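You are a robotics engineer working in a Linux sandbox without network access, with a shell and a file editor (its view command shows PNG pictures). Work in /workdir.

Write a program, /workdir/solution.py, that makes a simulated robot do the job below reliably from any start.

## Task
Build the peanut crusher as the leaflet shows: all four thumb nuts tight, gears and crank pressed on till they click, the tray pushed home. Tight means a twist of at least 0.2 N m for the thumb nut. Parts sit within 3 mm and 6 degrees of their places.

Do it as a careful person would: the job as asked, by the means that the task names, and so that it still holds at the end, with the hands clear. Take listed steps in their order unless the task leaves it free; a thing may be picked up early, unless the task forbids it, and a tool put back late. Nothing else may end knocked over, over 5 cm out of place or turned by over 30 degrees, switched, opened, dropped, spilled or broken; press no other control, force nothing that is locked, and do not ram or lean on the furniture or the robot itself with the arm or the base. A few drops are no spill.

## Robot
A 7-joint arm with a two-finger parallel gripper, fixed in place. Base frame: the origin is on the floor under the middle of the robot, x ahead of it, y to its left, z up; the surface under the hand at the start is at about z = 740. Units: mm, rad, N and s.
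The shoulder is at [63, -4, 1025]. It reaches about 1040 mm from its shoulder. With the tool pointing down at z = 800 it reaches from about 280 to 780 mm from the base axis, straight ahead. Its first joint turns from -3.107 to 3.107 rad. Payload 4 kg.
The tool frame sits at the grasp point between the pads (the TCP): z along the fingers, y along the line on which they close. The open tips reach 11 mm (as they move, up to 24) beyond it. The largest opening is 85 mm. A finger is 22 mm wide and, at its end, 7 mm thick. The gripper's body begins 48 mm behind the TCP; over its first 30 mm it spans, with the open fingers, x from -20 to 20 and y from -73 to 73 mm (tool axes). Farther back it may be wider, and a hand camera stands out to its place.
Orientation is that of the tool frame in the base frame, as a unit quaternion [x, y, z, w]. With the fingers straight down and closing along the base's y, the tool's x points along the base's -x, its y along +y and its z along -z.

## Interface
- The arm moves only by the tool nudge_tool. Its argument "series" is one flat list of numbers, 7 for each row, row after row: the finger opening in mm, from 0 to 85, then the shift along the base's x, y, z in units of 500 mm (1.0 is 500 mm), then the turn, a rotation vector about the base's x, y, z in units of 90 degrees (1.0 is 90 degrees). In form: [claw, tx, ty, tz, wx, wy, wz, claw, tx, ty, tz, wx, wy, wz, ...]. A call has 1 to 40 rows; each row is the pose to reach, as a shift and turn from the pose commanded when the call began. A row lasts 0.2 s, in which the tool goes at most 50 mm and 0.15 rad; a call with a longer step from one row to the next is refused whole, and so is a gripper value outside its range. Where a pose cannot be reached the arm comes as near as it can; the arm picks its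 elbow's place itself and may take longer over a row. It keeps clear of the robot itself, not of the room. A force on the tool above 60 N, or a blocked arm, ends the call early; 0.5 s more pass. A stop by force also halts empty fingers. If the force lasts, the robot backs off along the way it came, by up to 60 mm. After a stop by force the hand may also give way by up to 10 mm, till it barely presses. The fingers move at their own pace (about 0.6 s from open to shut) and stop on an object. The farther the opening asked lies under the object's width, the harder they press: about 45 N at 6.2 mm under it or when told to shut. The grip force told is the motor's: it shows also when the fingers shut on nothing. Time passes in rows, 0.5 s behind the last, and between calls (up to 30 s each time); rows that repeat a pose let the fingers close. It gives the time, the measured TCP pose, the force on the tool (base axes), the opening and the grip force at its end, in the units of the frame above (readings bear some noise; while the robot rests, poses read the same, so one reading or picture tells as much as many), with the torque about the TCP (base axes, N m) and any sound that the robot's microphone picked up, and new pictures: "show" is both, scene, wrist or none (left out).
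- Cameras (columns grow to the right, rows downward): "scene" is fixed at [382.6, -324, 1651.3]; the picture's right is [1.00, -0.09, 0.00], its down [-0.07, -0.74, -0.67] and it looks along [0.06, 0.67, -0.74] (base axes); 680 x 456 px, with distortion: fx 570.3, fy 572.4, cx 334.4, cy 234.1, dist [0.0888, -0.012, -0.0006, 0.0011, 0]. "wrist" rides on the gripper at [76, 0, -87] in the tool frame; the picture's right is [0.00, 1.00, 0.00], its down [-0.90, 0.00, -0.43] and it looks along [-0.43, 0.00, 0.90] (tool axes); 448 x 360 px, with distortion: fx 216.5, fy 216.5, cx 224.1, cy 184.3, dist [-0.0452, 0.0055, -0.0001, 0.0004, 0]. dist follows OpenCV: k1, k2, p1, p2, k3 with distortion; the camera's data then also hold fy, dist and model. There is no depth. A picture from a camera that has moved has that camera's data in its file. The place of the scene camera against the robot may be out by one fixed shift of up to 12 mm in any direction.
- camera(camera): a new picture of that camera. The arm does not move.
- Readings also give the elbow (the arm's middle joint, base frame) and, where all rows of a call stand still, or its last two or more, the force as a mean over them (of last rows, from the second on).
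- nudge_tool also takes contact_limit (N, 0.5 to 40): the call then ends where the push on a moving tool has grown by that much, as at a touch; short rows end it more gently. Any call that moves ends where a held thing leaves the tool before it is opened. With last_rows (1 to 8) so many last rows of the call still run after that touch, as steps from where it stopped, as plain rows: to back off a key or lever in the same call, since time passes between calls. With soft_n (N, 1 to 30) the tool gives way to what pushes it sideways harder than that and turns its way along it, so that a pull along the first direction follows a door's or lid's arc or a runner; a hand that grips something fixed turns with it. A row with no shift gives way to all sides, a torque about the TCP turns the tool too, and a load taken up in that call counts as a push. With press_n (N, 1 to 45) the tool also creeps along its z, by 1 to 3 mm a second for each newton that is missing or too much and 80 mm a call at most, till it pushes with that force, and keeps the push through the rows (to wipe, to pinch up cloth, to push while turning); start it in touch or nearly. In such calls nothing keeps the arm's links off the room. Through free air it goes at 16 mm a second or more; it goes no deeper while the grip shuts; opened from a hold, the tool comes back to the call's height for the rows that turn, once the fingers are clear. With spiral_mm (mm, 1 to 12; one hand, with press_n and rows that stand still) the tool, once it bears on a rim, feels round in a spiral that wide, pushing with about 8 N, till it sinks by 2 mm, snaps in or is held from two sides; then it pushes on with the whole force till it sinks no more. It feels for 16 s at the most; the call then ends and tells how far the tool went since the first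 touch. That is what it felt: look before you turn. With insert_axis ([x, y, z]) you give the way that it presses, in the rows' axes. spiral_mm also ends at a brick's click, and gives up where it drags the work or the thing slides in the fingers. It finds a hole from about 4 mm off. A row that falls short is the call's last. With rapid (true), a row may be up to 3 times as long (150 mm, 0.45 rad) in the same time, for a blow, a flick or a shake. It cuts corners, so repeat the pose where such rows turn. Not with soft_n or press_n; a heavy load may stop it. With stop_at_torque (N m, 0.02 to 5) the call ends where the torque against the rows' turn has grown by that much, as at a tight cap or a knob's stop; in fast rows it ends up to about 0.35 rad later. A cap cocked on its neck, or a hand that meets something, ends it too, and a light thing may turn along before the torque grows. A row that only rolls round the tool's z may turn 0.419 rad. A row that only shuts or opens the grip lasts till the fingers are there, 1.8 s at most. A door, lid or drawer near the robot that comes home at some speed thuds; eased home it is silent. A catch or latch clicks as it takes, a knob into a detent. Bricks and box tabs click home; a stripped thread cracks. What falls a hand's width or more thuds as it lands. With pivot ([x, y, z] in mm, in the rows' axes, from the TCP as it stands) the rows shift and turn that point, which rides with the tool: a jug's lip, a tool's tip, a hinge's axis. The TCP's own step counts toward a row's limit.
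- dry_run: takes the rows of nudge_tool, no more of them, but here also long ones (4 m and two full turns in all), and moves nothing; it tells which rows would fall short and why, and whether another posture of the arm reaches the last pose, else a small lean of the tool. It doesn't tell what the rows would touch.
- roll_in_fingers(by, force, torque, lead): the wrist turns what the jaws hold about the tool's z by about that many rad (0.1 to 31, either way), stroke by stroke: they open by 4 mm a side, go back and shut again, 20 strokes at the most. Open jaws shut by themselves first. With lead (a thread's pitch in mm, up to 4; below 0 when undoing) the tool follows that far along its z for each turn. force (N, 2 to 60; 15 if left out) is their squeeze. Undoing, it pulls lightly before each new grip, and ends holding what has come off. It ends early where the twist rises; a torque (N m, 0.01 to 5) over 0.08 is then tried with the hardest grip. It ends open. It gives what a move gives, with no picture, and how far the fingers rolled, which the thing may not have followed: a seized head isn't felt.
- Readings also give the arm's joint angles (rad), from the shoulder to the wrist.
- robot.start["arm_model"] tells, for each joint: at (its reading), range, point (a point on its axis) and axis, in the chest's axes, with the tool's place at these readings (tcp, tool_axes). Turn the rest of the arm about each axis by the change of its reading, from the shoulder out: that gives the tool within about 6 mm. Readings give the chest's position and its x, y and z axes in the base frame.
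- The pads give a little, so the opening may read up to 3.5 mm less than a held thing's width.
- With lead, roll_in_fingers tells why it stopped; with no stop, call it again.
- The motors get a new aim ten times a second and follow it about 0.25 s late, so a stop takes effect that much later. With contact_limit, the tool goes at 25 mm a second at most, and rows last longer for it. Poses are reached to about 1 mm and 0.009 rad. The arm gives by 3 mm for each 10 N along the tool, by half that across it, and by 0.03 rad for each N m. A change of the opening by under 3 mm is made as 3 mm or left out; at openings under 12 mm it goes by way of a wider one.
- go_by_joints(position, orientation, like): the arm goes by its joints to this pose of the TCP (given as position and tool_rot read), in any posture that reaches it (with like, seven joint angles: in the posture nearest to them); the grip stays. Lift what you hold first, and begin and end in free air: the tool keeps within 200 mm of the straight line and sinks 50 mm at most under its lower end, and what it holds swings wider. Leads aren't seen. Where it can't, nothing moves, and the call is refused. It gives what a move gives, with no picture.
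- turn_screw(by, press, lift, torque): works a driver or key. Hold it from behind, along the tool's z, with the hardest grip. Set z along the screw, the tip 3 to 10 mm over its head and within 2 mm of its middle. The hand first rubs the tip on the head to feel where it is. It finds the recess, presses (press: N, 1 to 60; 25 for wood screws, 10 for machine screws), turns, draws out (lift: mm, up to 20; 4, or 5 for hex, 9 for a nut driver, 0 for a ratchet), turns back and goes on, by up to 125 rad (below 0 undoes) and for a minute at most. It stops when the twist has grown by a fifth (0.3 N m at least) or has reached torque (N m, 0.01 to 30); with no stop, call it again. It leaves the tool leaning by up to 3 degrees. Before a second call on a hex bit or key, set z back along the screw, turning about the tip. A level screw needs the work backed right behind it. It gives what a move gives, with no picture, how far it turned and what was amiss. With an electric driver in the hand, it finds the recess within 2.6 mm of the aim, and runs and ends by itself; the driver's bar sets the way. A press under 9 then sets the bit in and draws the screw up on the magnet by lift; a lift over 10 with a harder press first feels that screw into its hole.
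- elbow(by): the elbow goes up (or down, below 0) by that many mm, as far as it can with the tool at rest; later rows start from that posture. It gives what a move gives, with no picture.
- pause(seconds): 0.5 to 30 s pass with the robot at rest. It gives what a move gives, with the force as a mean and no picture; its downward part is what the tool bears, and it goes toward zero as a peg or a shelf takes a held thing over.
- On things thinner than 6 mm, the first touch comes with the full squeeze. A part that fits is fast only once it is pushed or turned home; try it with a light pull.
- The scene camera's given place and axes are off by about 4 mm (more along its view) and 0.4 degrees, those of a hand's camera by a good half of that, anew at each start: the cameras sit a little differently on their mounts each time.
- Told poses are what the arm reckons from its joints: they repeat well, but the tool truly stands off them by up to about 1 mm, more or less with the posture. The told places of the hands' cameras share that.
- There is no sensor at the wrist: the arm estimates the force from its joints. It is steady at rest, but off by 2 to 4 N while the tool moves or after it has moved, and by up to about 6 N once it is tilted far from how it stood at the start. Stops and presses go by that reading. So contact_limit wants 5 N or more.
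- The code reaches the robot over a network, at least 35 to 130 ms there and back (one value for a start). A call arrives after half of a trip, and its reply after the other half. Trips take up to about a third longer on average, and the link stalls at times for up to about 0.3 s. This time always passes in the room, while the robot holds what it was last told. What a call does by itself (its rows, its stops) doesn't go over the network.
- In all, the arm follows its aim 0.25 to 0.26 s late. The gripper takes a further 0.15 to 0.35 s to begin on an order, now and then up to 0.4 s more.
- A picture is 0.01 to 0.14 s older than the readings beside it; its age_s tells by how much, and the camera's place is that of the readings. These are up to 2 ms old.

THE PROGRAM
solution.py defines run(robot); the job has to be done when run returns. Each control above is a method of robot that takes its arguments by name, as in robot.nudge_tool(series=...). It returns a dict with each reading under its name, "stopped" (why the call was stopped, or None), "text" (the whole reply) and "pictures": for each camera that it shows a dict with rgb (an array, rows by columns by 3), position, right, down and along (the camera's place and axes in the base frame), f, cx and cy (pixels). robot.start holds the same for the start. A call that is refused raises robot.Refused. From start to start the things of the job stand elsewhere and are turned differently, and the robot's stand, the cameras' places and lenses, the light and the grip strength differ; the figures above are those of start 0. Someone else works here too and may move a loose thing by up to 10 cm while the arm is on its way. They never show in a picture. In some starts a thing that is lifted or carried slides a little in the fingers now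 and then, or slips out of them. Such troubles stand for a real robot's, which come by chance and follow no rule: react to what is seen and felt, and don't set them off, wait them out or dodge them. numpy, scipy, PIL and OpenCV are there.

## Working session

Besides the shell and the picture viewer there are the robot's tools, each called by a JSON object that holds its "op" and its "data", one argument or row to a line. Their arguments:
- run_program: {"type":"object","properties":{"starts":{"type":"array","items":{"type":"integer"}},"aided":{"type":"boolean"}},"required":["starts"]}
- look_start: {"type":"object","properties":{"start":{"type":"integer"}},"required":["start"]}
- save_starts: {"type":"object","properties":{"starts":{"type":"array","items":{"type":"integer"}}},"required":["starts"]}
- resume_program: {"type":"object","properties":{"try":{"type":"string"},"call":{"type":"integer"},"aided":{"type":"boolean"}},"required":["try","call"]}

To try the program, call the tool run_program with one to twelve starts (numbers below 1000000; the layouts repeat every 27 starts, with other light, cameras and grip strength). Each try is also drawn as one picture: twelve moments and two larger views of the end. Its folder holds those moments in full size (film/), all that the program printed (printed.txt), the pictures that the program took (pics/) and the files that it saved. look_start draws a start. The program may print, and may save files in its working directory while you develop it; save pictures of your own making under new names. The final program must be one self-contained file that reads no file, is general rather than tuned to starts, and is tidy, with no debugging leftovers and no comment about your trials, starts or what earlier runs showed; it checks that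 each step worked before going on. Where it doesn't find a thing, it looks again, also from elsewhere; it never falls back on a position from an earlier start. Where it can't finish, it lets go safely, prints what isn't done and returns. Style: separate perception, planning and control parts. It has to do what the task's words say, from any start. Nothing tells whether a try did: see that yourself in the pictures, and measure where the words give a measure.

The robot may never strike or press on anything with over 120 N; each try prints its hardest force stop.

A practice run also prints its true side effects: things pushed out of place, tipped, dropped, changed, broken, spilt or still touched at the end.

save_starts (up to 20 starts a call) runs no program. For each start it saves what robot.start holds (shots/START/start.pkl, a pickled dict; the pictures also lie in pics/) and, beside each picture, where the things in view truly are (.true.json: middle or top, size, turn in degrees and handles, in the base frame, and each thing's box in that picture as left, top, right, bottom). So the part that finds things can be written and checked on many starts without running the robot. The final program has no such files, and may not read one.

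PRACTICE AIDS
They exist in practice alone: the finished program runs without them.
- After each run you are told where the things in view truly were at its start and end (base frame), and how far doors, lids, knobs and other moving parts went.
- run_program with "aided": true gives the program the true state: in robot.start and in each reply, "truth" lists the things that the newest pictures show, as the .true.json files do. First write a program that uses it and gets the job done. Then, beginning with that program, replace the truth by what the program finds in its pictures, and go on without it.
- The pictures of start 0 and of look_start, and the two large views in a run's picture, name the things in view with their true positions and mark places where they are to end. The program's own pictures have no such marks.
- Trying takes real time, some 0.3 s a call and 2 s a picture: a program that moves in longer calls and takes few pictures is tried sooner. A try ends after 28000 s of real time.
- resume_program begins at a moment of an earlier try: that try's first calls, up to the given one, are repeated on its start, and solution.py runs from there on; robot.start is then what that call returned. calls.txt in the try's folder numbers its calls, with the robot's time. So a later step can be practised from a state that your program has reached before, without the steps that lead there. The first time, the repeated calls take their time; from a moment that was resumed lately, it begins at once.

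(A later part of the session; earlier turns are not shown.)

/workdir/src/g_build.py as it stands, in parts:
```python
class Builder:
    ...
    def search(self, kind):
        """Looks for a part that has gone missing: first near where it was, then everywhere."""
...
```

```bash
cd /workdir && cat dev/lib.py dev/th.py dev/suffix.py dev/sm.sh dev/lg.sh; ls runs 2>/dev/null | tail; ls
```

```text
import os,glob,pickle,sys,time
os.environ['OMP_NUM_THREADS']=os.environ['OPENBLAS_NUM_THREADS']='1'
for _f in sorted(glob.glob('/workdir/src/[a-z]_*.py')): exec(compile(open(_f).read(),_f,'exec'))
np.set_printoptions(suppress=True,linewidth=200,precision=2)
from PIL import Image
def tool_of(d): return rigid(Rotation.from_quat(d[2]).as_matrix(),d[1])
def loadview(f,w=85,lens=None):
    d=pickle.load(open(f,'rb')); v=View(d[0],tool_of(d),w,lens or Lens()); v.truth=d[3]; return v
def overlay(v,things,screens=(),zoom=2,crop=None,gamma=.75,size=None):
    im=(255*(v.rgb/255)**gamma).astype(np.uint8); P=[v.edges_of(t.shape,t.pose,[s for s in screens if s is not t])[1] for t in things]; o=np.zeros(2)
    if size:
        A=np.vstack(P) if sum(map(len,P)) else np.array([[0,0],v.size]); lo,hi=A.min(0)-6,A.max(0)+6; zoom=size/max(hi-lo); o=(lo+hi)/2-size/2/zoom; sz=(size,size)
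    else: sz=tuple(int(x*zoom) for x in v.size)
    im=cv2.warpAffine(im,np.array([[zoom,0,-zoom*o[0]],[0,zoom,-zoom*o[1]]]),sz,flags=cv2.INTER_CUBIC)
    for p in P:
        for q in p: cv2.circle(im,tuple(int(x) for x in (q-o)*zoom*16),12,(255,0,255),-1,cv2.LINE_AA,4)
    return im
def sheet(ims,cols,out='/tmp/v.png'):
    h=max(i.shape[0] for i in ims); w=max(i.shape[1] for i in ims); M=np.zeros((h*((len(ims)+cols-1)//cols),w*cols,3),np.uint8)
    for k,i in enumerate(ims): M[h*(k//cols):h*(k//cols)+i.shape[0],w*(k%cols):w*(k%cols)+i.shape[1]]=i
    Image.fromarray(M).save(out)
def label(im,t): cv2.putText(im,str(t),(3,12),0,.45,(255,255,0),1,cv2.LINE_AA); return im
KINDS={k.name:k for k in STEPS}; KINDS['crusher frame']=FRAME
def ypr(T): return np.r_[T[:3,3],np.degrees(Rotation.from_matrix(T[:3,:3]).as_euler('ZYX'))]
def load_bench(d):
    if not isinstance(d,dict): d=pickle.load(open(f'/workdir/benches/{d}.pkl','rb'))
    K={k.name:k for k in STEPS+[FRAME]}; b=Bench(d['centre'])
    b.things=[Thing(K[n].shape,p,K[n],s) if n in K else Thing(LEAFLET if n=='leaflet' else ROLLER_REST,p) for n,p,s in d['things']]
    if b.things: b.frame=b.things[0]
    if len(b.things)>2: b.mark_out()
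    return b
def draw(b,extra=(),sc=.42):
    im=np.full((int(1250*sc),int(1150*sc),3),255,np.uint8); px=lambda P:(np.column_stack([P[:,0]+50,850-P[:,1]])*sc).astype(np.int32)
    G=np.array([(x,y,0) for x in range(-50,1100,10) for y in range(-400,850,10)],float)
    for o,c in((b.fence,235),(b.top,215)):
        for p in px(G[within(o,G)]): cv2.circle(im,tuple(map(int,p)),3,(c,c,c),-1)
    C={'green':(0,160,0),'yellow':(220,200,0),'red':(200,0,0),'brass':(170,140,0),'black':(0,0,0),'blue':(0,0,220),'orange':(250,130,0),'wood':(150,100,50),'white':(255,255,255),'':(120,120,120)}
    for t in b.things:
        for so in t.shape.solids: cv2.fillConvexPoly(im,cv2.convexHull(px(apply(t.pose,so.corners))),C[so.colour])
    for t in extra:
        for so in t.shape.solids: cv2.polylines(im,[cv2.convexHull(px(apply(t.pose,so.corners)))],True,(255,0,255))
    cv2.circle(im,tuple(map(int,px(SHOULDER[None])[0])),6,(0,0,0),-1)
    for r in(400,600,800): cv2.circle(im,tuple(map(int,px(SHOULDER[None])[0])),int(r*sc),(150,150,255),1)
    return im
def why_not(planner,frame):
    crusher=[Thing(FRAME.shape,frame,FRAME)]+[Thing(k.shape,frame@s,k,s) for k in STEPS for s in k.seats]; out=[]
    for k,t in enumerate(crusher[1:],1):
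        P=Planner(planner.things+crusher[:k],planner.fence,planner.joints,planner.slack)
        if not P.place(t.kind,frame,t.seat,t.kind.holds): out.append(t.kind.name.split()[-2 if t.kind in ROLLERS+(WHITE,BLUE) else -1])
        elif t.kind in PRESSED and not P.push(t,frame): out.append('push')
    return out
Q0=np.array([0,.6,0,1.4,0,1.1,0])
def lv(run,start,n):
    d=pickle.load(open(f'/workdir/runs/{run:03d}_start{start}/v{n:03d}.pkl','rb')); lens=Lens(); lens.mount,lens.grey=d['mount'],d['grey']
    v=View(d['picture'],d['tool'],d['width'],lens); v.d=d; v.truth=d['truth']; v.bench=load_bench(d); K={k.name:k for k in STEPS}
    v.held=d['held'] and Thing(K[d['held'][0]].shape,d['tool']@d['held'][1],K[d['held'][0]]); v.tag=f'{start}/{n}'; return v
def show(specs,cols=3,zoom=1.0,marks=True):
    ims=[]
    for sp in specs:
        v=lv(*sp); T=v.bench.things+([v.held] if v.held else []); ims.append(label(overlay(v,T if marks else [],T,zoom),v.tag))
    sheet(ims,cols)
def crop(v,p,mm=45,size=260,things=(),gamma=.6):
    c=v.project(np.array([p],float))[0]; zoom=size/(2*mm/v.scale(np.array(p,float))); o=c-size/2/zoom
    im=cv2.warpAffine((255*(v.rgb/255)**gamma).astype(np.uint8),np.array([[zoom,0,-zoom*o[0]],[0,zoom,-zoom*o[1]]]),(size,size),flags=cv2.INTER_CUBIC)
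    for t in things:
        for q in v.edges_of(t.shape,t.pose,[])[1]: cv2.circle(im,tuple(int(x) for x in (q-o)*zoom*16),10,(255,0,255),-1,cv2.LINE_AA,4)
    return label(im,v.tag)
def views_in(run,start,a,b):
    import re
    return [int(m.group(1)) for l in open(f'/workdir/runs/{run:03d}_start{start}/log.txt').read().split('\n')[a:b] if (m:=re.search(r'view (\d+)',l))]
def closest(run,start,a,b,p,n=2):
    V=[lv(run,start,k) for k in views_in(run,start,a,b)]
    return best_views(V,np.array(p,float),[],n)
exec(open('lib.py').read())
import re
def grips(name,pat='/workdir/runs/0[23][018]_start1[2-6]*/log.txt'):
    for f in sorted(glob.glob(pat)):
        L=open(f).read().split('\n'); run,s=int(f[14:17]),int(f[23:26]); on=False
        for i,l in enumerate(L):
            if l.startswith('> '): on=l.startswith('> fit '+name)
            if on and '< track_grip' in l and '< aim' in ''.join(L[i+1:i+3]):
                yield lv(run,s,int(L[i-1].split()[-1])),L[i:i+9]
if __name__=='__main__':
  for v,L in grips(sys.argv[1]):
    h=Thing(v.held.shape,inv(v.hand.pose)@v.held.pose,v.held.kind); T=v.hand.pose
    g=track_grip(v,h); best=[]
    for roll in np.arange(-12,13,3)*DEG:
        p=fit([v],h.shape,T@turn(X*roll,15*Z)@g,(),(3,.4,3,.1,.1,.03),T,WIDE_REACHES,pivot=apply(inv(g),15*Z)); best.append((edge_match([v],h.shape,p,())[0],inv(T)@p))
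    q,p=best_first(best)[0]
    F=v.bench.frame.pose; A=(inv(F)@T)[:3,:3]
    sp=[l for l in L if 'spiral' in l]; e=F[:3,:3].T@np.array(eval(re.search(r'err(\[.*?\])',sp[0]).group(1))) if sp else None
    print(v.tag,'%.2f %.2f'%(edge_match([v],h.shape,T@g,())[0],q),'turn',turn_between(h.pose,p)/DEG,'origin moves (frame axes)',A@(p-g)[:3,3],'spiral',e,flush=True)


# ---- dev
import warnings; warnings.simplefilter("ignore", UserWarning)
import pickle as _pk, time as _tm, traceback as _tb, sys as _sys
_log = None
def _L(*a):
    print(*a, file=_log or _sys.stdout, flush=True)
def _r(x, n=1): return np.round(np.asarray(x, float), n).tolist()
def _ypr(T): return _r(np.r_[T[:3, 3], np.degrees(Rotation.from_matrix(T[:3, :3]).as_euler('ZYX'))])
def _d(x):
    if isinstance(x, Thing): return f'{x.kind.name if x.kind else "fixed"}@{_ypr(x.pose)}'
    if isinstance(x, Kind): return x.name
    if isinstance(x, Stance): return f'St({_ypr(x.tool)} q{_r(x.start_joints)} o{x.opening:.0f} c{x.cost:.1f} b{[_d(b) for b in x.blockers or ()]})'
    if isinstance(x, Move): return f'Move({_d(x.thing)} {_d(x.pick)} {_d(x.place)})'
    if isinstance(x, np.ndarray) and x.shape == (4, 4): return str(_ypr(x))
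    if isinstance(x, np.ndarray): return str(_r(x, 2)) if x.size < 9 else f'arr{x.shape}'
    if isinstance(x, (float, np.floating)): return f'{x:.2f}'
    if isinstance(x, (list, tuple)): return '[' + ', '.join(map(_d, x[:5])) + ']'
    if isinstance(x, View): return f'v{getattr(x, "n", "")}'
    if x is None or isinstance(x, (bool, int, str, np.bool_)): return str(x)
    return '.'
_S = dict(depth=0, calls=0, views=0, builder=None, truth=None)
def _wrap(owner, name, args=True, post=None):
    f = owner[name] if isinstance(owner, dict) else getattr(owner, name)
    def g(*a, **k):
        ind = ' ' * _S['depth']; t = _tm.process_time()
        if args: _L(f'{ind}> {name}', *[s for s in map(_d, a) if s != '.'])
        _S['depth'] += 1
        try: r = f(*a, **k)
        except (Setback, Impasse) as e: _L(f'{ind}! {name} {type(e).__name__} {e}'); raise
        finally: _S['depth'] -= 1
        if r is not None or not args: _L(f'{ind}< {name}', _d(r), f'({_tm.process_time() - t:.1f}s)', post(r, *a) if post else '')
        return r
    if isinstance(owner, dict): owner[name] = g
    else: setattr(owner, name, g)
def _true(kind, c):
    T = [t for t in _S['truth'] or () if t['name'] == (kind.name if kind is not FRAME else 'crusher frame')]
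    if not T: return ''
    t = min(T, key=lambda t: norm(np.array(t['centre']) - c)); return f"TRUE {t['centre']} yaw {t.get('yaw')} err {_r(c - t['centre'])}"
for _n in 'survey nudge search search_frame take put_down set_aside arrange drag fit insert confirm tighten press close_on retire'.split(): _wrap(Builder, _n)
_wrap(Builder, 'aim', False); _wrap(Builder, 'approach', False)
_G = globals()
_wrap(_G, 'sight', False, lambda r, v, t, s: '' if r is None else f'q {match(v, t.shape, r, s):.2f} moved {_r(apply(r, t.shape.centre) - t.centre)} ' + _true(t.kind, apply(r, t.shape.centre)))
_wrap(_G, 'track_frame', False, lambda r, v, b, s: '' if r is None else f'q {edge_match([v], b.crusher, r, s)[0]:.2f} ' + _true(FRAME, apply(r, FRAME.shape.centre)))
_wrap(_G, 'track_grip', False, lambda r, v, p: '' if r is None else f'q {edge_match([v], p.shape, v.hand.pose @ r, ())[0]:.2f} slid {_r((r - p.pose)[:3, 3], 2)} {_r(turn_between(p.pose, r) / DEG)}')
def _seated(r, v, p, F, s):
    if r is None: return ''
    pose = fit([v], p.shape, F @ r, s, (1.5, 1.5, 1.5, 0.03, 0.03, 0.03))
    return f'q {edge_match([v], p.shape, pose, s)[0]:.2f} off {_r((inv(F) @ pose - r)[:3, 3])} {_r(turn_between(r, inv(F) @ pose) / DEG)} ' + _true(p.kind, apply(F @ r, p.shape.centre))
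_wrap(_G, 'seat_in_view', False, _seated)
for _n in 'plan_arrangement plan_nudge locate_fallen plan_shift find_parts take_stock find_leaflet'.split(): _wrap(_G, _n, False)
_wrap(_G, 'learn_mount', False, lambda r, v, f: f'{_ypr(v[0].lens.mount)} {_d(f)} q {match(v, f.shape, f.pose, ()):.2f}')
def _enc(t): return (t.kind.name if t.kind else 'leaflet' if t.shape is LEAFLET else 'rest', t.pose, t.seat)
_look0 = Arm.look
def _look(self):
    v = _look0(self); v.n = _S['views']; _S['views'] += 1; b = _S['builder']
    _pk.dump(dict(picture=_S['picture'], tool=self.tool, width=self.width, joints=self.joints, mount=self.lens.mount, grey=self.lens.grey, truth=_S['truth'], centre=b.bench.centre,
                  things=[_enc(t) for t in b.bench.things], held=b.held and _enc(b.held), call=_S['calls']), open(f'v{v.n:03d}.pkl', 'wb'))
    _L(' ' * _S['depth'] + f'view {v.n}'); return v
Arm.look = _look
class _Spy:
    def __init__(s, r): s.r = r; s.start = r.start; s.Refused = r.Refused
    def __getattr__(s, name):
        def call(**k):
            ind = ' ' * _S['depth']
            try: x = getattr(s.r, name)(**k)
            except s.Refused as e: _L(f'{ind}REFUSED {name} {e}'); raise
            _S['calls'] += 1
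            if name == 'camera':
                _S['truth'] = x.get('truth'); _S['picture'] = x['pictures'][k['camera']]
                if x.get('heard'): _L(f'{ind}camera HEARD {x["heard"]}')
                return x
            o = {a: b for a, b in k.items() if a not in ('series', 'position', 'orientation', 'like', 'insert_axis')}
            if name == 'nudge_tool':
                R = np.reshape(k['series'], (-1, 7)); goal = _S['builder'].arm.aim[:3, 3] + R[-1, 1:4] * 500; w = f'{len(R)}r o{R[0, 0]:.0f} d{_r(R[-1, 1:4] * 500)} err{_r(x["position"] - goal)}'
            elif name == 'go_by_joints': w = f'JOINTS err{_r(np.subtract(x["position"], k["position"]))} dq{abs(np.subtract(x["joint angles"], k["like"])).max():.2f}'
            else: w = name + str(x.get('fingers rolled', ''))
            _L(f'{ind}#{_S["calls"]} t{x["time"]:.0f} {w} {o or ""} p{x["position"]} F{x["force"]} w{x["gripper_width"]} q{_r(x["joint angles"])}', *([f'HEARD {x["heard"]}'] if x.get('heard') else []),
               *([f'STOP {x["stopped"][:75]}'] if x.get('stopped') else []), *(['SHORT'] if 'out of reach' in x['text'] else []))
            return x
        return call
_init0 = Builder.__init__
def _init(self, robot): _init0(self, robot); _S['builder'] = self
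Builder.__init__ = _init
_run0 = run
def run(robot):
    global _log
    _log = open('log.txt', 'w')
    _pk.dump(robot.start, open('start.pkl', 'wb'))
    try: _run0(_Spy(robot))
    except Exception: _L(_tb.format_exc()); print(_tb.format_exc()[-600:])
    _L('END cpu', _tm.process_time())
#!/bin/bash
# summary of a log without plain motion lines: sm.sh RUN START FROM TO
f=/workdir/runs/$(printf %03d $1)_start$2/log.txt
sed -n "${3:-1},${4:-\$}p" $f | grep -nE "^ *[<>!]|STOP|HEARD|SHORT|REFUSED|Error|view" | grep -vE "view|< approach|< take|< aim|> close_on|> take|> confirm|> insert|close_on True" | sed -E 's/ St\(.*//; s/\.0([],])/\1/g; s/, /,/g; s/-0([],])/0\1/g; s/\([0-9.]+s\)//; s/ q\[[^]]*\]//; s/stopped in row/r/; s/the force on the tool changed by as much as was asked.*/touch/; s/ +/ /g; s/TRUE \[[^]]*\]//' | cut -c1-${5:-170}
#!/bin/bash
# lg.sh RUN START PATTERN before after [width] : log lines round the first match
f=/workdir/runs/$(printf %03d $1)_start$2/log.txt
grep -n -m${7:-1} -B$4 -A$5 -E "$3" $f | sed -E 's/ St\(.*//; s/\.0([],])/\1/g; s/, /,/g; s/-0([],])/0\1/g' | cut -c1-${6:-190}
031_start152
031_start153
031_start154
031_start155
031_start156
031_start157
031_start158
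031_start159
031_start160
032_start153
benches
build.py
cands
dev
dump.py
dump2.py
pics
runs
shots
solution.py
src
start0
```

```bash
cd /workdir/dev && ./lg.sh 31 156 "> fit hopper" 0 45 230; echo; ./lg.sh 31 158 "> fit crank" 0 50 230
```

```text
629:> fit hopper [0,0,121,0,0,0]
630- > take hopper@[802,-93.7,740,120.3,0,0]
631-   #361 t1376 4r o21 d[0,0,0] err[-0.2,-0.1,-0.3]  p[504.5,109.1,929.5] F[1.5,3.6,-1.7] w20.8 q[0.3,0.5,0.1,1.6,-0.1,1.1,-2]
632-   #362 t1377 2r o21 d[-0.1,-0.1,13.4] err[0,0.1,0.3]  p[504.5,109.2,943.5] F[1,3.2,-1.9] w20.8 q[0.3,0.5,0.1,1.6,-0.1,1.1,-2]
633-   #363 t1381 JOINTS err[-0.1,-0.4,-0.4] dq0.04  p[750.8,-99.9,898.6] F[-0.9,1.5,-2.1] w20.8 q[0,1,0,0.8,0.2,1.2,-1]
634-   view 65
635-   < sight [801.8,-93.5,740.2,120.7,0,0] (0.7s) q 0.78 moved [-0.2,0.2,0.2] TRUE [801,-95,780] yaw 121.0 err [0.8,1.5,0.7]
636-  < approach Move(hopper@[801.8,-93.5,740.2,120.7,0,0]
637-  > close_on hopper@[801.8,-93.5,740.2,120.7,0,0]
638-   #365 t1383 3r o21 d[5.1,-8.9,-38.4] err[-0.4,0.8,-0.1]  p[755.6,-107.7,860.5] F[-0.5,3.1,-0.6] w20.8 q[0,1,0,0.9,0.2,1.1,-1]
639-   #366 t1385 5r o21 d[4,-6.8,-29] err[0,-0.5,0] {'contact_limit': 10} p[759.9,-115.6,831.6] F[0.3,2.7,0.8] w20.8 q[-0.1,1,0,0.9,0.2,1.1,-1]
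640-   #367 t1387 4r o0 d[0,0,0] err[0,-0.4,0.3]  p[759.9,-115.6,831.9] F[0.5,2.2,1] w2.9 q[-0.1,1,0,0.9,0.2,1.1,-1]
641-  < close_on True (0.0s) 
642-  #368 t1388 3r o0 d[0,0.2,29.9] err[-0.1,0.4,0]  p[759.8,-114.7,861.6] F[-2.5,1,-4] w2.9 q[-0.1,1,0,0.8,0.2,1.2,-1]
643- < take Move(hopper@[801.8,-93.5,740.2,120.7,0,0]
644- > insert
645-  #369 t1393 22r o0 d[-170.3,302.4,128.6] err[0.1,0,-0.1]  p[589.7,187.3,990.1] F[2.4,2.5,-2.2] w3.2 q[-0.2,0.7,-0.8,1.3,0.3,1.2,0.8]
646-  #370 t1394 2r o0 d[0,0,-9.8] err[-0.4,-0.3,-0.2]  p[589.2,187,980.2] F[0.1,3.7,-1.7] w3.2 q[-0.2,0.7,-0.8,1.3,0.3,1.1,0.8]
647-   view 66
648-   < track_grip [-20.5,-47.4,85.1,179.9,14.8,179.6] (0.2s) q 0.53 slid [0.99,-0.27,-4.12] [0.4,0.2,0]
649-   < track_frame [543.9,200.6,739.8,-104.6,0,0] (7.1s) q 0.53 TRUE [545,200,805] yaw -104.0 err [-1,0.6,0.3]
650-  < aim
651-  #372 t1403 3r o0 d[-0.8,-0.6,-18.3] err[3.6,0,6]  p[592.3,186.7,968] F[3.2,2.1,8.1] w3.2 q[-0.2,0.7,-0.8,1.3,0.3,1.1,0.8]
652-  #373 t1405 7r o0 d[-3.6,0,-22.5] err[5.1,-0.7,21.4] {'contact_limit': 8} p[593.8,186,966.9] F[0.7,3.7,1.8] w3.5 q[-0.2,0.7,-0.7,1.4,0.3,1.1,0.8] STOP stopped in row 4: the force on the tool changed by as much as was asked; t
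653-  #374 t1414 3r o0 d[0,0,0] err[27.9,-8.9,-38.2] {'press_n': 11,'spiral_mm': 4} p[621.7,177.1,928.7] F[1.9,4.3,8.6] w5.6 q[-0.2,0.7,-0.7,1.3,0.3,1,0.8]
654-  #375 t1416 4r o21 d[0,0,0] err[-0.3,-0.3,0.3]  p[621.4,176.8,929] F[-0.3,4.5,-0.9] w20.8 q[-0.2,0.7,-0.7,1.3,0.3,1,0.8]
655-  #376 t1418 5r o21 d[-8.2,-15.1,68.2] err[-2,0.4,-6.3]  p[611.4,162.3,990.6] F[1.2,2.6,-0.3] w20.8 q[-0.2,0.7,-0.7,1.3,0.3,1.1,0.8]
656- > confirm hopper@[580.9,190.3,838.9,-107.2,-1,2.5]
657-  view 67
658-  < track_frame None (8.1s) 
659- ! confirm Setback the frame is not where it was
660-! fit Setback the frame is not where it was
661-> search_frame
662- #378 t1428 5r o21 d[-8.1,-15,67.9] err[-0.5,-0.2,-0.8]  p[602.8,147.1,1057.7] F[-0.2,3.6,-0.7] w20.8 q[-0.2,0.6,-0.7,1.2,0.2,1.3,0.9]
663- #379 t1430 4r o85 d[0,0,0] err[0,0,-0.3]  p[603.2,147.3,1058] F[0.7,4.1,-1.6] w85.1 q[-0.2,0.6,-0.7,1.2,0.2,1.3,0.9]
664- #380 t1433 JOINTS err[0.1,-0.1,0] dq0.09  p[512.1,258.2,1016.5] F[1.6,2.3,-1.2] w85.1 q[0.5,0.5,-0.1,1.2,0,1.4,1.6]
665- view 68
666- #382 t1442 JOINTS err[0.1,0,-0.3] dq0.09  p[576,142.9,1016.2] F[-0.2,2.8,-0.9] w85.1 q[0.3,0.6,0.1,1.2,0,1.4,-1.3]
667- view 69
668- #384 t1470 JOINTS err[0.3,0.4,-0.3] dq0.05  p[601.5,-221,1041.3] F[0.7,4.7,-0.6] w85.1 q[-0.7,0.6,0,1.1,-0.5,1.4,2]
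669- view 70
670- #386 t1472 JOINTS err[-0.3,0.8,0.6] dq0.03  p[641.9,-52.7,1042.2] F[-0.8,2.2,-0.6] w85.1 q[-0.4,0.6,0,1.1,-0.5,1.4,2]
671- view 71
672- #388 t1474 JOINTS err[-0.1,-0.3,-0.1] dq0.01  p[630.2,128.8,1041.5] F[0,4.2,-1.1] w85.1 q[0,0.6,0,1.1,-0.5,1.4,2]
673- view 72
674- #390 t1475 JOINTS err[0,0.5,-0.2] dq0.02  p[562.5,299.5,1041.4] F[0,3.8,-0.7] w85.1 q[0.3,0.6,0,1.1,-0.5,1.4,2]

572:> fit crank [80,-18.7,101,0,0,0]
573- > take crank@[669.7,-72.2,750.3,-15.8,0,0]
574-   #329 t1266 4r o38 d[0,0,0] err[-0.1,-0.2,-0.3]  p[612.3,78.2,839.7] F[0.8,-3,1.7] w38.4 q[-0.6,1.4,-0.4,1.2,-1,1.5,0.4]
575-   #330 t1267 3r o38 d[-0.1,-0.2,41] err[0.3,-0.2,0.1]  p[612.6,78,881] F[1.8,-4.5,1] w38.4 q[-0.6,1.3,-0.4,1.3,-1,1.5,0.4]
576-   #331 t1270 JOINTS err[0.4,-0.4,0.2] dq0.08  p[647.5,-40.6,833] F[0.9,-0.4,-0.1] w38.4 q[-0.2,1,0,1,-0.2,1.3,-0.1]
577-   #332 t1271 JOINTS err[0.4,0.6,0.3] dq0.01  p[688.4,-76.7,839] F[-0.2,-1.1,-0.4] w38.4 q[-0.1,1,0,1,0,1.2,-0.2]
578-   view 61
579-   < sight [671.4,-70.8,750.3,-16.7,0,0] (0.9s) q 0.56 moved [2,0.9,0] 
580-  < approach Move(crank@[671.4,-70.8,750.3,-16.7,0,0]
581-  > close_on crank@[671.4,-70.8,750.3,-16.7,0,0]
582-   #334 t1273 3r o38 d[1.6,1,-40.1] err[-0.1,-0.6,0.2]  p[689.5,-76.8,798.9] F[0.5,-1.3,1.2] w38.4 q[-0.1,1,0,1,0,1.1,-0.2]
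583-   #335 t1275 5r o38 d[0,0.1,-30] err[-0.1,-0.5,-0.4] {'contact_limit': 10} p[689.5,-76.7,768.3] F[0.4,-1,0.2] w38.4 q[-0.1,1,0,1.1,0,1,-0.2]
584-   #336 t1277 4r o13 d[0,0,0] err[0,-0.3,0.1]  p[689.6,-76.6,768.7] F[0.7,-0.9,0.8] w19.9 q[-0.1,1,0,1.1,0,1,-0.2]
585-  < close_on True (0.0s) 
586-  #337 t1279 4r o13 d[0,0.2,30.1] err[0.1,0.6,0.7]  p[689.7,-75.6,799.4] F[-0.3,-0.3,-1.9] w19.9 q[-0.1,1,0,1,0,1.1,-0.2]
587- < take Move(crank@[671.4,-70.8,750.3,-16.7,0,0]
588- > insert
589-  #338 t1282 13r o13 d[-109.5,201.1,92.5] err[0,-0.4,0.5]  p[580.1,124.6,891.8] F[0.5,0,-0.4] w19.9 q[0.4,0.7,0.4,1.4,-0.3,1.1,-1.7]
590-  #339 t1283 3r o13 d[0,0.1,-32.1] err[0.1,0.6,-0.3]  p[580.2,125.6,859] F[-0.6,-0.8,-0.6] w19.9 q[0.4,0.7,0.4,1.5,-0.3,1,-1.7]
591-   view 62
592-   < track_grip [-19.8,0,18.4,-0.2,0,-178.8] (0.3s) q 0.68 slid [-0.74,0,0.01] [1.2,0,-0.2]
593-   < track_frame [607.5,250.4,739.4,-93.9,0,0] (0.6s) q 0.40 TRUE [609,250,805] yaw -94.0 err [-1.5,0.4,-0.1]
594-  < aim
595-  #341 t1286 2r o13 d[1,8.9,-0.6] err[-0.2,0.1,0.3]  p[580.9,134.2,859] F[-0.4,-1.3,-0.5] w19.9 q[0.4,0.7,0.4,1.4,-0.3,1,-1.7]
596-  #342 t1288 7r o13 d[1.5,20.9,0] err[0.4,-1.4,1.1] {'contact_limit': 8} p[582.9,153.6,859.8] F[0.5,-3.4,1.9] w19.9 q[0.5,0.8,0.4,1.4,-0.3,1.1,-1.7]
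597-  view 63
598-  < track_grip [-20.2,-0.1,18.4,0.4,0,-180] (0.3s) q 0.64 slid [-0.34,-0.07,-0.01] [-1.1,0,0.5]
599-  #344 t1290 4r o38 d[0,0,0] err[0.2,0.9,-1]  p[583.1,154.5,858.8] F[-0.1,-0.1,1.5] w38.0 q[0.5,0.8,0.4,1.4,-0.3,1.1,-1.7]
600-  #345 t1292 5r o38 d[1.6,0.9,69.2] err[-0.6,1.4,-1.8]  p[583.9,156,927] F[1,0.9,-0.1] w38.0 q[0.5,0.7,0.4,1.3,-0.3,1.2,-1.7]
601- > confirm crank@[584.1,173.7,841.4,-94.7,-0.2,-1.1]
602-  view 64
603-  < track_frame [608.6,252.2,740.2,-93.9,-0.1,0] (1.2s) q 0.60 TRUE [609,250,805] yaw -94.0 err [-0.4,2.3,0.7]
604-  < seat_in_view None (0.3s) 
605-  #347 t1296 4r o85 d[0,0,0] err[0,0,0.1]  p[583.9,156,927.1] F[1,0.9,-0.1] w85.3 q[0.5,0.7,0.4,1.3,-0.3,1.2,-1.7]
606-  #348 t1298 2r o85 d[0,0,4.3] err[0.6,0.2,0]  p[584.5,156.2,931.4] F[0.1,-0.5,0.2] w85.3 q[0.5,0.7,0.4,1.3,-0.3,1.2,-1.7]
607-  #349 t1307 JOINTS err[0.1,-0.2,-0.1] dq0.07  p[611.9,156.6,934.9] F[-0.5,-1.1,0.4] w85.3 q[0.2,0.7,-0.1,1.2,0,1.3,1.3]
608-  view 65
609-  < track_frame [608.1,252.6,740,-93.8,0,0] (1.3s) q 0.64 TRUE [609,250,805] yaw -94.0 err [-0.8,2.6,0.5]
610-  < seat_in_view None (0.3s) 
611-  #351 t1317 JOINTS err[-0.3,0.1,-0.3] dq0.08  p[614.5,137.4,934.3] F[-0.6,-1.4,0] w85.3 q[0.3,0.7,0.1,1.2,-0.1,1.2,-1.3]
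612-  view 66
613-  < track_frame [608.4,252.5,740.5,-94,0,0] (1.1s) q 0.67 TRUE [609,250,805] yaw -94.0 err [-0.6,2.6,1]
614-  < seat_in_view None (0.3s) 
615- ! confirm Setback the crank is not at its seat
616-! fit Setback the crank is not at its seat
617-> search crank
618- #353 t1320 2r o85 d[-0.3,0.1,-0.2] err[0,-0.1,-0.1]  p[614.5,137.3,934.2] F[-0.6,-1.3,0] w85.3 q[0.3,0.7,0.1,1.2,-0.1,1.2,-1.3]
619- #354 t1328 JOINTS err[-0.3,0,-0.9] dq0.08  p[611,213,950] F[-0.3,-0.9,0.9] w85.3 q[0.3,0.7,-0.1,1.1,0.1,1.3,1.2]
620- view 67
621- #356 t1336 JOINTS err[-0.1,0.2,-0.3] dq0.09  p[642.8,89,950.6] F[0.4,-0.7,-1.1] w85.3 q[0.2,0.7,0,1.1,0,1.3,-1.2]
622- view 68
```

```bash
cd /workdir/dev && cat > sp.py <<'EOF'
import glob,re,sys
import numpy as np
for f in sorted(glob.glob(sys.argv[1])):
    L=open(f).read().split('\n'); kind=None
    for i,l in enumerate(L):
        if l.startswith('> fit '): kind=' '.join(l.split('[')[0].split()[2:])
        if 'spiral' in l:
            a=np.array(eval(re.search(r'err(\[.*?\])',L[i-1]).group(1))) if 'err[' in L[i-1] else np.zeros(3); e=np.array(eval(re.search(r'err(\[.*?\])',l).group(1)))
            print(f[14:26],kind,'before',a,'spiral',e,'sum',(a+e).round(1),'HEARD' in l, re.search(r'F(\[.*?\])',l).group(1))
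EOF
python3 sp.py '/workdir/runs/03[01]_start*/log.txt' | sort -k2,3 | cut -c1-170
```

```text
031_start157 bearing block before [-0.5  0.6 25.2] spiral [  0.3  -0.8 -21.5] sum [-0.2 -0.2  3.7] False [-0.9, -1.3, -0.6]
030_start139 crank before [ -9.6 -11.5  -0.6] spiral [ 9.4 12.   3.1] sum [-0.2  0.5  2.5] True [-5.0, -2.9, -1.7]
030_start140 crank before [ -0.7 -14.    0.2] spiral [ 2.7 16.1  3.6] sum [2.  2.1 3.8] True [-0.3, -1.0, 0.1]
030_start144 crank before [-3.2 -8.4  0.9] spiral [3.8 6.7 5.7] sum [ 0.6 -1.7  6.6] True [-0.7, -0.9, -3.7]
030_start145 crank before [ -2.9 -17.5   0.1] spiral [ 3.9 14.2 -1.5] sum [ 1.  -3.3 -1.4] True [-1.6, -3.8, -1.3]
030_start147 crank before [ -7.4 -13.9  -0. ] spiral [ 6.5 11.5  1.8] sum [-0.9 -2.4  1.8] True [-0.7, -1.4, 0.4]
031_start152 hopper before [-0.2  0.1  9.3] spiral [-3.7  0.6 -2.2] sum [-3.9  0.7  7.1] False [-1.7, -4.1, 6.6]
031_start156 hopper before [ 5.1 -0.7 21.4] spiral [ 27.9  -8.9 -38.2] sum [ 33.   -9.6 -16.8] False [1.9, 4.3, 8.6]
030_start141 large blue gear before [-8.3 -5.8 -0.3] spiral [10.8  4.6  2.4] sum [ 2.5 -1.2  2.1] False [-2.3, 6.1, 9.6]
030_start146 large blue gear before [-8.3 -4.2  1.1] spiral [9.9 1.9 5.8] sum [ 1.6 -2.3  6.9] False [-7.1, 2.9, 3.6]
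030_start139 small white gear before [-7.7 -9.7  0.7] spiral [10.7  6.9 -0.1] sum [ 3.  -2.8  0.6] False [-9.6, -3.8, 1.8]
030_start141 small white gear before [-8.8 -7.4  0.9] spiral [10.5  5.6  1.5] sum [ 1.7 -1.8  2.4] False [-7.4, 1.8, 9.1]
030_start142 small white gear before [-8.3 -8.7  1.1] spiral [9.5 7.9 0.8] sum [ 1.2 -0.8  1.9] False [-4.8, -5.2, -3.7]
030_start145 small white gear before [ -0.8 -12.3   0.5] spiral [ 1.1 12.1  1. ] sum [ 0.3 -0.2  1.5] False [0.6, -1.4, -1.5]
031_start150 small white gear before [-8.9 -8.4  0.8] spiral [ 8.5  8.8 -0.2] sum [-0.4  0.4  0.6] False [5.7, -10.9, 4.7]
```

```bash
cd /workdir && cat solution.py; cat runs/032_start153/printed.txt | tail -20; cd dev; ./lg.sh 31 153 "did not take" 22 3 230
```

```text
import numpy as np
def run(robot):
    def P(t,r): print(t,r['position'],r['force'],r['gripper_width'],r.get('fingers rolled'),r.get('heard'),r.get('stopped'))
    P('start',robot.start)
    P('press',robot.nudge_tool(series=[17.4,0,0,-1.8/500,0,0,0]*3))
    for k in range(3):
        r=robot.roll_in_fingers(by=31,lead=1.1,torque=0.3); P('roll',r)
        if r.get('stopped'): break
start [513.8, -304.9, 898.9] [-3.0, -0.4, -2.8] 24.8 None None stopped in row 3: the force on the tool changed by as much as was asked; the commanded pose now lies on the row's line, as far along as the tool got
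press [513.9, -305.3, 899.2] [-2.4, 0.2, 1.0] 24.8 None None None
roll [513.8, -304.4, 897.1] [-2.4, -0.9, 0.7] 37.5 15.882 None None
roll [514.1, -304.9, 894.4] [-1.3, -0.2, 0.1] 37.5 12.566 None None
roll [514.3, -304.9, 892.1] [-0.7, 0.6, 0.5] 37.5 9.634 None the twist at the wrist rose to the torque asked for
420-  < approach Move(thumb nut@[349.8,41.9,740.1,1.2,0,0]
421-  > close_on thumb nut@[349.8,41.9,740.1,1.2,0,0]
422-   #236 t961 3r o42 d[1.7,0.8,-40.2] err[-0.4,-0.5,-0.1]  p[349.4,41.4,798.1] F[-1.5,0,2.7] w42.8 q[0.1,0.5,0,2.3,0,0.3,-0.1]
423-   #237 t963 5r o42 d[0.1,0.1,-30] err[-0.5,-0.2,-0.6] {'contact_limit': 10} p[349.3,41.7,767.6] F[-2,1.1,1.6] w42.8 q[0.1,0.6,0,2.4,0,0.2,-0.1]
424-   #238 t965 4r o17 d[0,0,0] err[0,-0.2,0.6]  p[349.7,41.6,768.7] F[-2.5,0,3.6] w24.8 q[0.1,0.5,0,2.4,0,0.2,-0.1]
425-  < close_on True (0.0s) 
426-  #239 t966 4r o17 d[0.1,0.1,30] err[0.4,0.1,0.2]  p[350.2,42,798.4] F[-2.2,0.5,0.4] w24.8 q[0.1,0.5,0,2.3,0,0.4,-0.1]
427- < take Move(thumb nut@[349.8,41.9,740.1,1.2,0,0]
428- > insert
429-  #240 t970 16r o17 d[163.9,-347.3,123.9] err[-0.1,-0.3,-0.5]  p[513.7,-305.7,921.6] F[-2.8,-0.3,-0.6] w24.8 q[-0.5,0.7,0.2,1.3,-0.1,1.2,0]
430-  #241 t971 2r o17 d[0,0.1,-10.9] err[-0.4,0.2,-0.3]  p[513.4,-305.2,910.8] F[-1.6,-0.1,1] w24.8 q[-0.5,0.7,0.2,1.3,-0.1,1.1,0]
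431-   view 46
432-   < track_grip [0.5,0.4,28.1,90,-0.1,179.4] (0.1s) q 0.77 slid [0.35,0.44,-0.53] [0.1,-0.6,0]
433-   < track_frame [483.1,-368.8,740.7,-159.7,0,-0.1] (0.9s) q 0.77 TRUE [484,-367,805] yaw -160.0 err [-0.9,-1.8,1.2]
434-  < aim
435-  #243 t974 2r o17 d[-0.1,-0.2,-7.2] err[-0.1,0.2,0.3]  p[513.5,-305.3,904.1] F[-2.5,0.1,1.1] w24.8 q[-0.5,0.7,0.2,1.4,-0.1,1.1,0]
436-  #244 t975 5r o17 d[0,0,-14.1] err[0.2,0.6,9.3] {'contact_limit': 6} p[513.8,-304.9,899.1] F[-3,-0.4,-2.8] w24.8 q[-0.5,0.7,0.2,1.4,-0.1,1.1,0] STOP stopped in row 3: the force on the tool changed by as much as was asked; th
437-  > tighten
438-   #245 t997 roll_in_fingers3.316 {'by': 31,'lead': 1.1,'torque': 0.3} p[513.4,-304,902.9] F[-1.3,0,0.4] w0.0 q[-0.5,0.7,0.2,1.4,-0.2,1.1,-0.2] HEARD thud STOP the grip shut on nothing
439-   #246 t999 roll_in_fingers0.0 {'by': 31,'lead': 1.1,'torque': 0.3} p[513.4,-304,902.9] F[-1.4,-0.1,0.4] w0.0 q[-0.5,0.7,0.2,1.4,-0.2,1.1,-0.2] STOP the jaws are shut,and hold nothing
440-   #247 t1001 4r o42 d[0,0,0] err[0.1,0,0]  p[513.5,-304,902.9] F[-1.5,0.1,0.5] w42.5 q[-0.5,0.7,0.2,1.4,-0.2,1.1,-0.2]
441-   #248 t1002 5r o42 d[-0.1,0.2,70] err[-0.3,0.2,-0.3]  p[513,-303.6,972.6] F[-1.1,-0.6,0.4] w42.5 q[-0.5,0.6,0.2,1.2,-0.1,1.3,-0.2]
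442:  ! tighten Setback the thumb nut did not take on its stud
443- ! insert Setback the thumb nut did not take on its stud
444-! fit Setback the thumb nut did not take on its stud
445-> search thumb nut
```

```bash
cd /workdir/dev && sed -n '617,760p' ../runs/031_start158/log.txt | grep -vE "^ *#|view " | sed -E 's/ St\(.*//' | cut -c1-260
```

```text
> search crank
 < find_parts [crank@[588.9, 154.7, 750.0, -62.3, 0.0, 0.0], crank@[807.9, 9.1, 753.5, 115.6, 0.0, 180.0], crank@[752.1, 115.3, 753.5, -65.1, 0.0, -0.0]] (7.2s) 
 < locate_fallen [0.44, [589.6, 152.7, 761.1, -64.0, 14.9, 0.9]] (20.0s) 
> fit crank [80.0, -18.7, 101.0, 0.0, 0.0, 0.0]
 > take crank@[589.6, 152.7, 761.1, -64.0, 14.9, 0.9]
   < sight [591.1, 147.5, 761.0, -57.8, 14.9, 0.9] (1.0s) q 0.57 moved [2.3, -1.3, -0.1] 
  < approach Move(crank@[591.1, 147.5, 761.0, -57.8, 14.9, 0.9]
  > close_on crank@[591.1, 147.5, 761.0, -57.8, 14.9, 0.9]
  < close_on False (0.0s) 
 ! take Setback the crank was missed
! fit Setback the crank was missed
> search crank
 < find_parts [crank@[586.4, 154.5, 750.0, -61.8, 0.0, 0.0], crank@[760.6, 34.5, 750.0, 38.6, -0.0, 180.0], crank@[782.5, 135.8, 753.4, -50.4, -0.0, 180.0]] (9.7s) 
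 < locate_fallen [0.47, [589.0, 153.8, 759.5, -64.2, 14.4, 1.6]] (20.5s) 
> fit crank [80.0, -18.7, 101.0, 0.0, 0.0, 0.0]
 > set_aside crank@[589.0, 153.8, 759.5, -64.2, 14.4, 1.6]
  < plan_shift Move(crank@[589.0, 153.8, 759.5, -64.2, 14.4, 1.6]
  > take crank@[589.0, 153.8, 759.5, -64.2, 14.4, 1.6]
    < plan_shift Move(crank@[589.0, 153.8, 759.5, -64.2, 14.4, 1.6]
    < sight [589.2, 147.7, 759.5, -57.2, 14.4, 1.6] (1.0s) q 0.60 moved [1.1, -1.6, 0.1] 
    < plan_shift Move(crank@[589.2, 147.7, 759.5, -57.2, 14.4, 1.6]
   < approach Move(crank@[589.2, 147.7, 759.5, -57.2, 14.4, 1.6]
   > close_on crank@[589.2, 147.7, 759.5, -57.2, 14.4, 1.6]
   < close_on False (0.0s) 
  ! take Setback the crank was missed
 ! set_aside Setback the crank was missed
! fit Setback the crank was missed
> search crank
 < find_parts [crank@[586.0, 154.4, 750.0, -61.2, 0.0, 0.0], crank@[753.0, 48.5, 753.5, 32.8, -0.0, -180.0], crank@[740.4, 100.4, 743.5, -142.5, -90.0, 83.6]] (9.4s) 
 < locate_fallen [0.51, [590.7, 155.4, 761.2, -64.2, 17.2, 0.4]] (18.7s) 
> fit crank [80.0, -18.7, 101.0, 0.0, 0.0, 0.0]
 > take crank@[590.7, 155.4, 761.2, -64.2, 17.2, 0.4]
   < sight [588.3, 147.3, 761.2, -56.1, 17.2, 0.4] (0.9s) q 0.58 moved [-1.4, -2.9, 0.0] 
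  < approach Move(crank@[588.3, 147.3, 761.2, -56.1, 17.2, 0.4]
  > close_on crank@[588.3, 147.3, 761.2, -56.1, 17.2, 0.4]
  < close_on False (0.0s) 
 ! take Setback the crank was missed
! fit Setback the crank was missed
> search crank
 < find_parts [crank@[583.3, 155.4, 750.1, -62.6, 0.0, 0.0], crank@[753.2, 48.3, 753.5, 32.6, -0.0, 180.0], crank@[784.7, 136.2, 749.9, -57.0, -0.0, -180.0]] (8.1s) 
 < locate_fallen [0.48, [586.8, 153.1, 764.3, -64.0, 17.7, -1.2]] (18.5s) 
> fit crank [80.0, -18.7, 101.0, 0.0, 0.0, 0.0]
```

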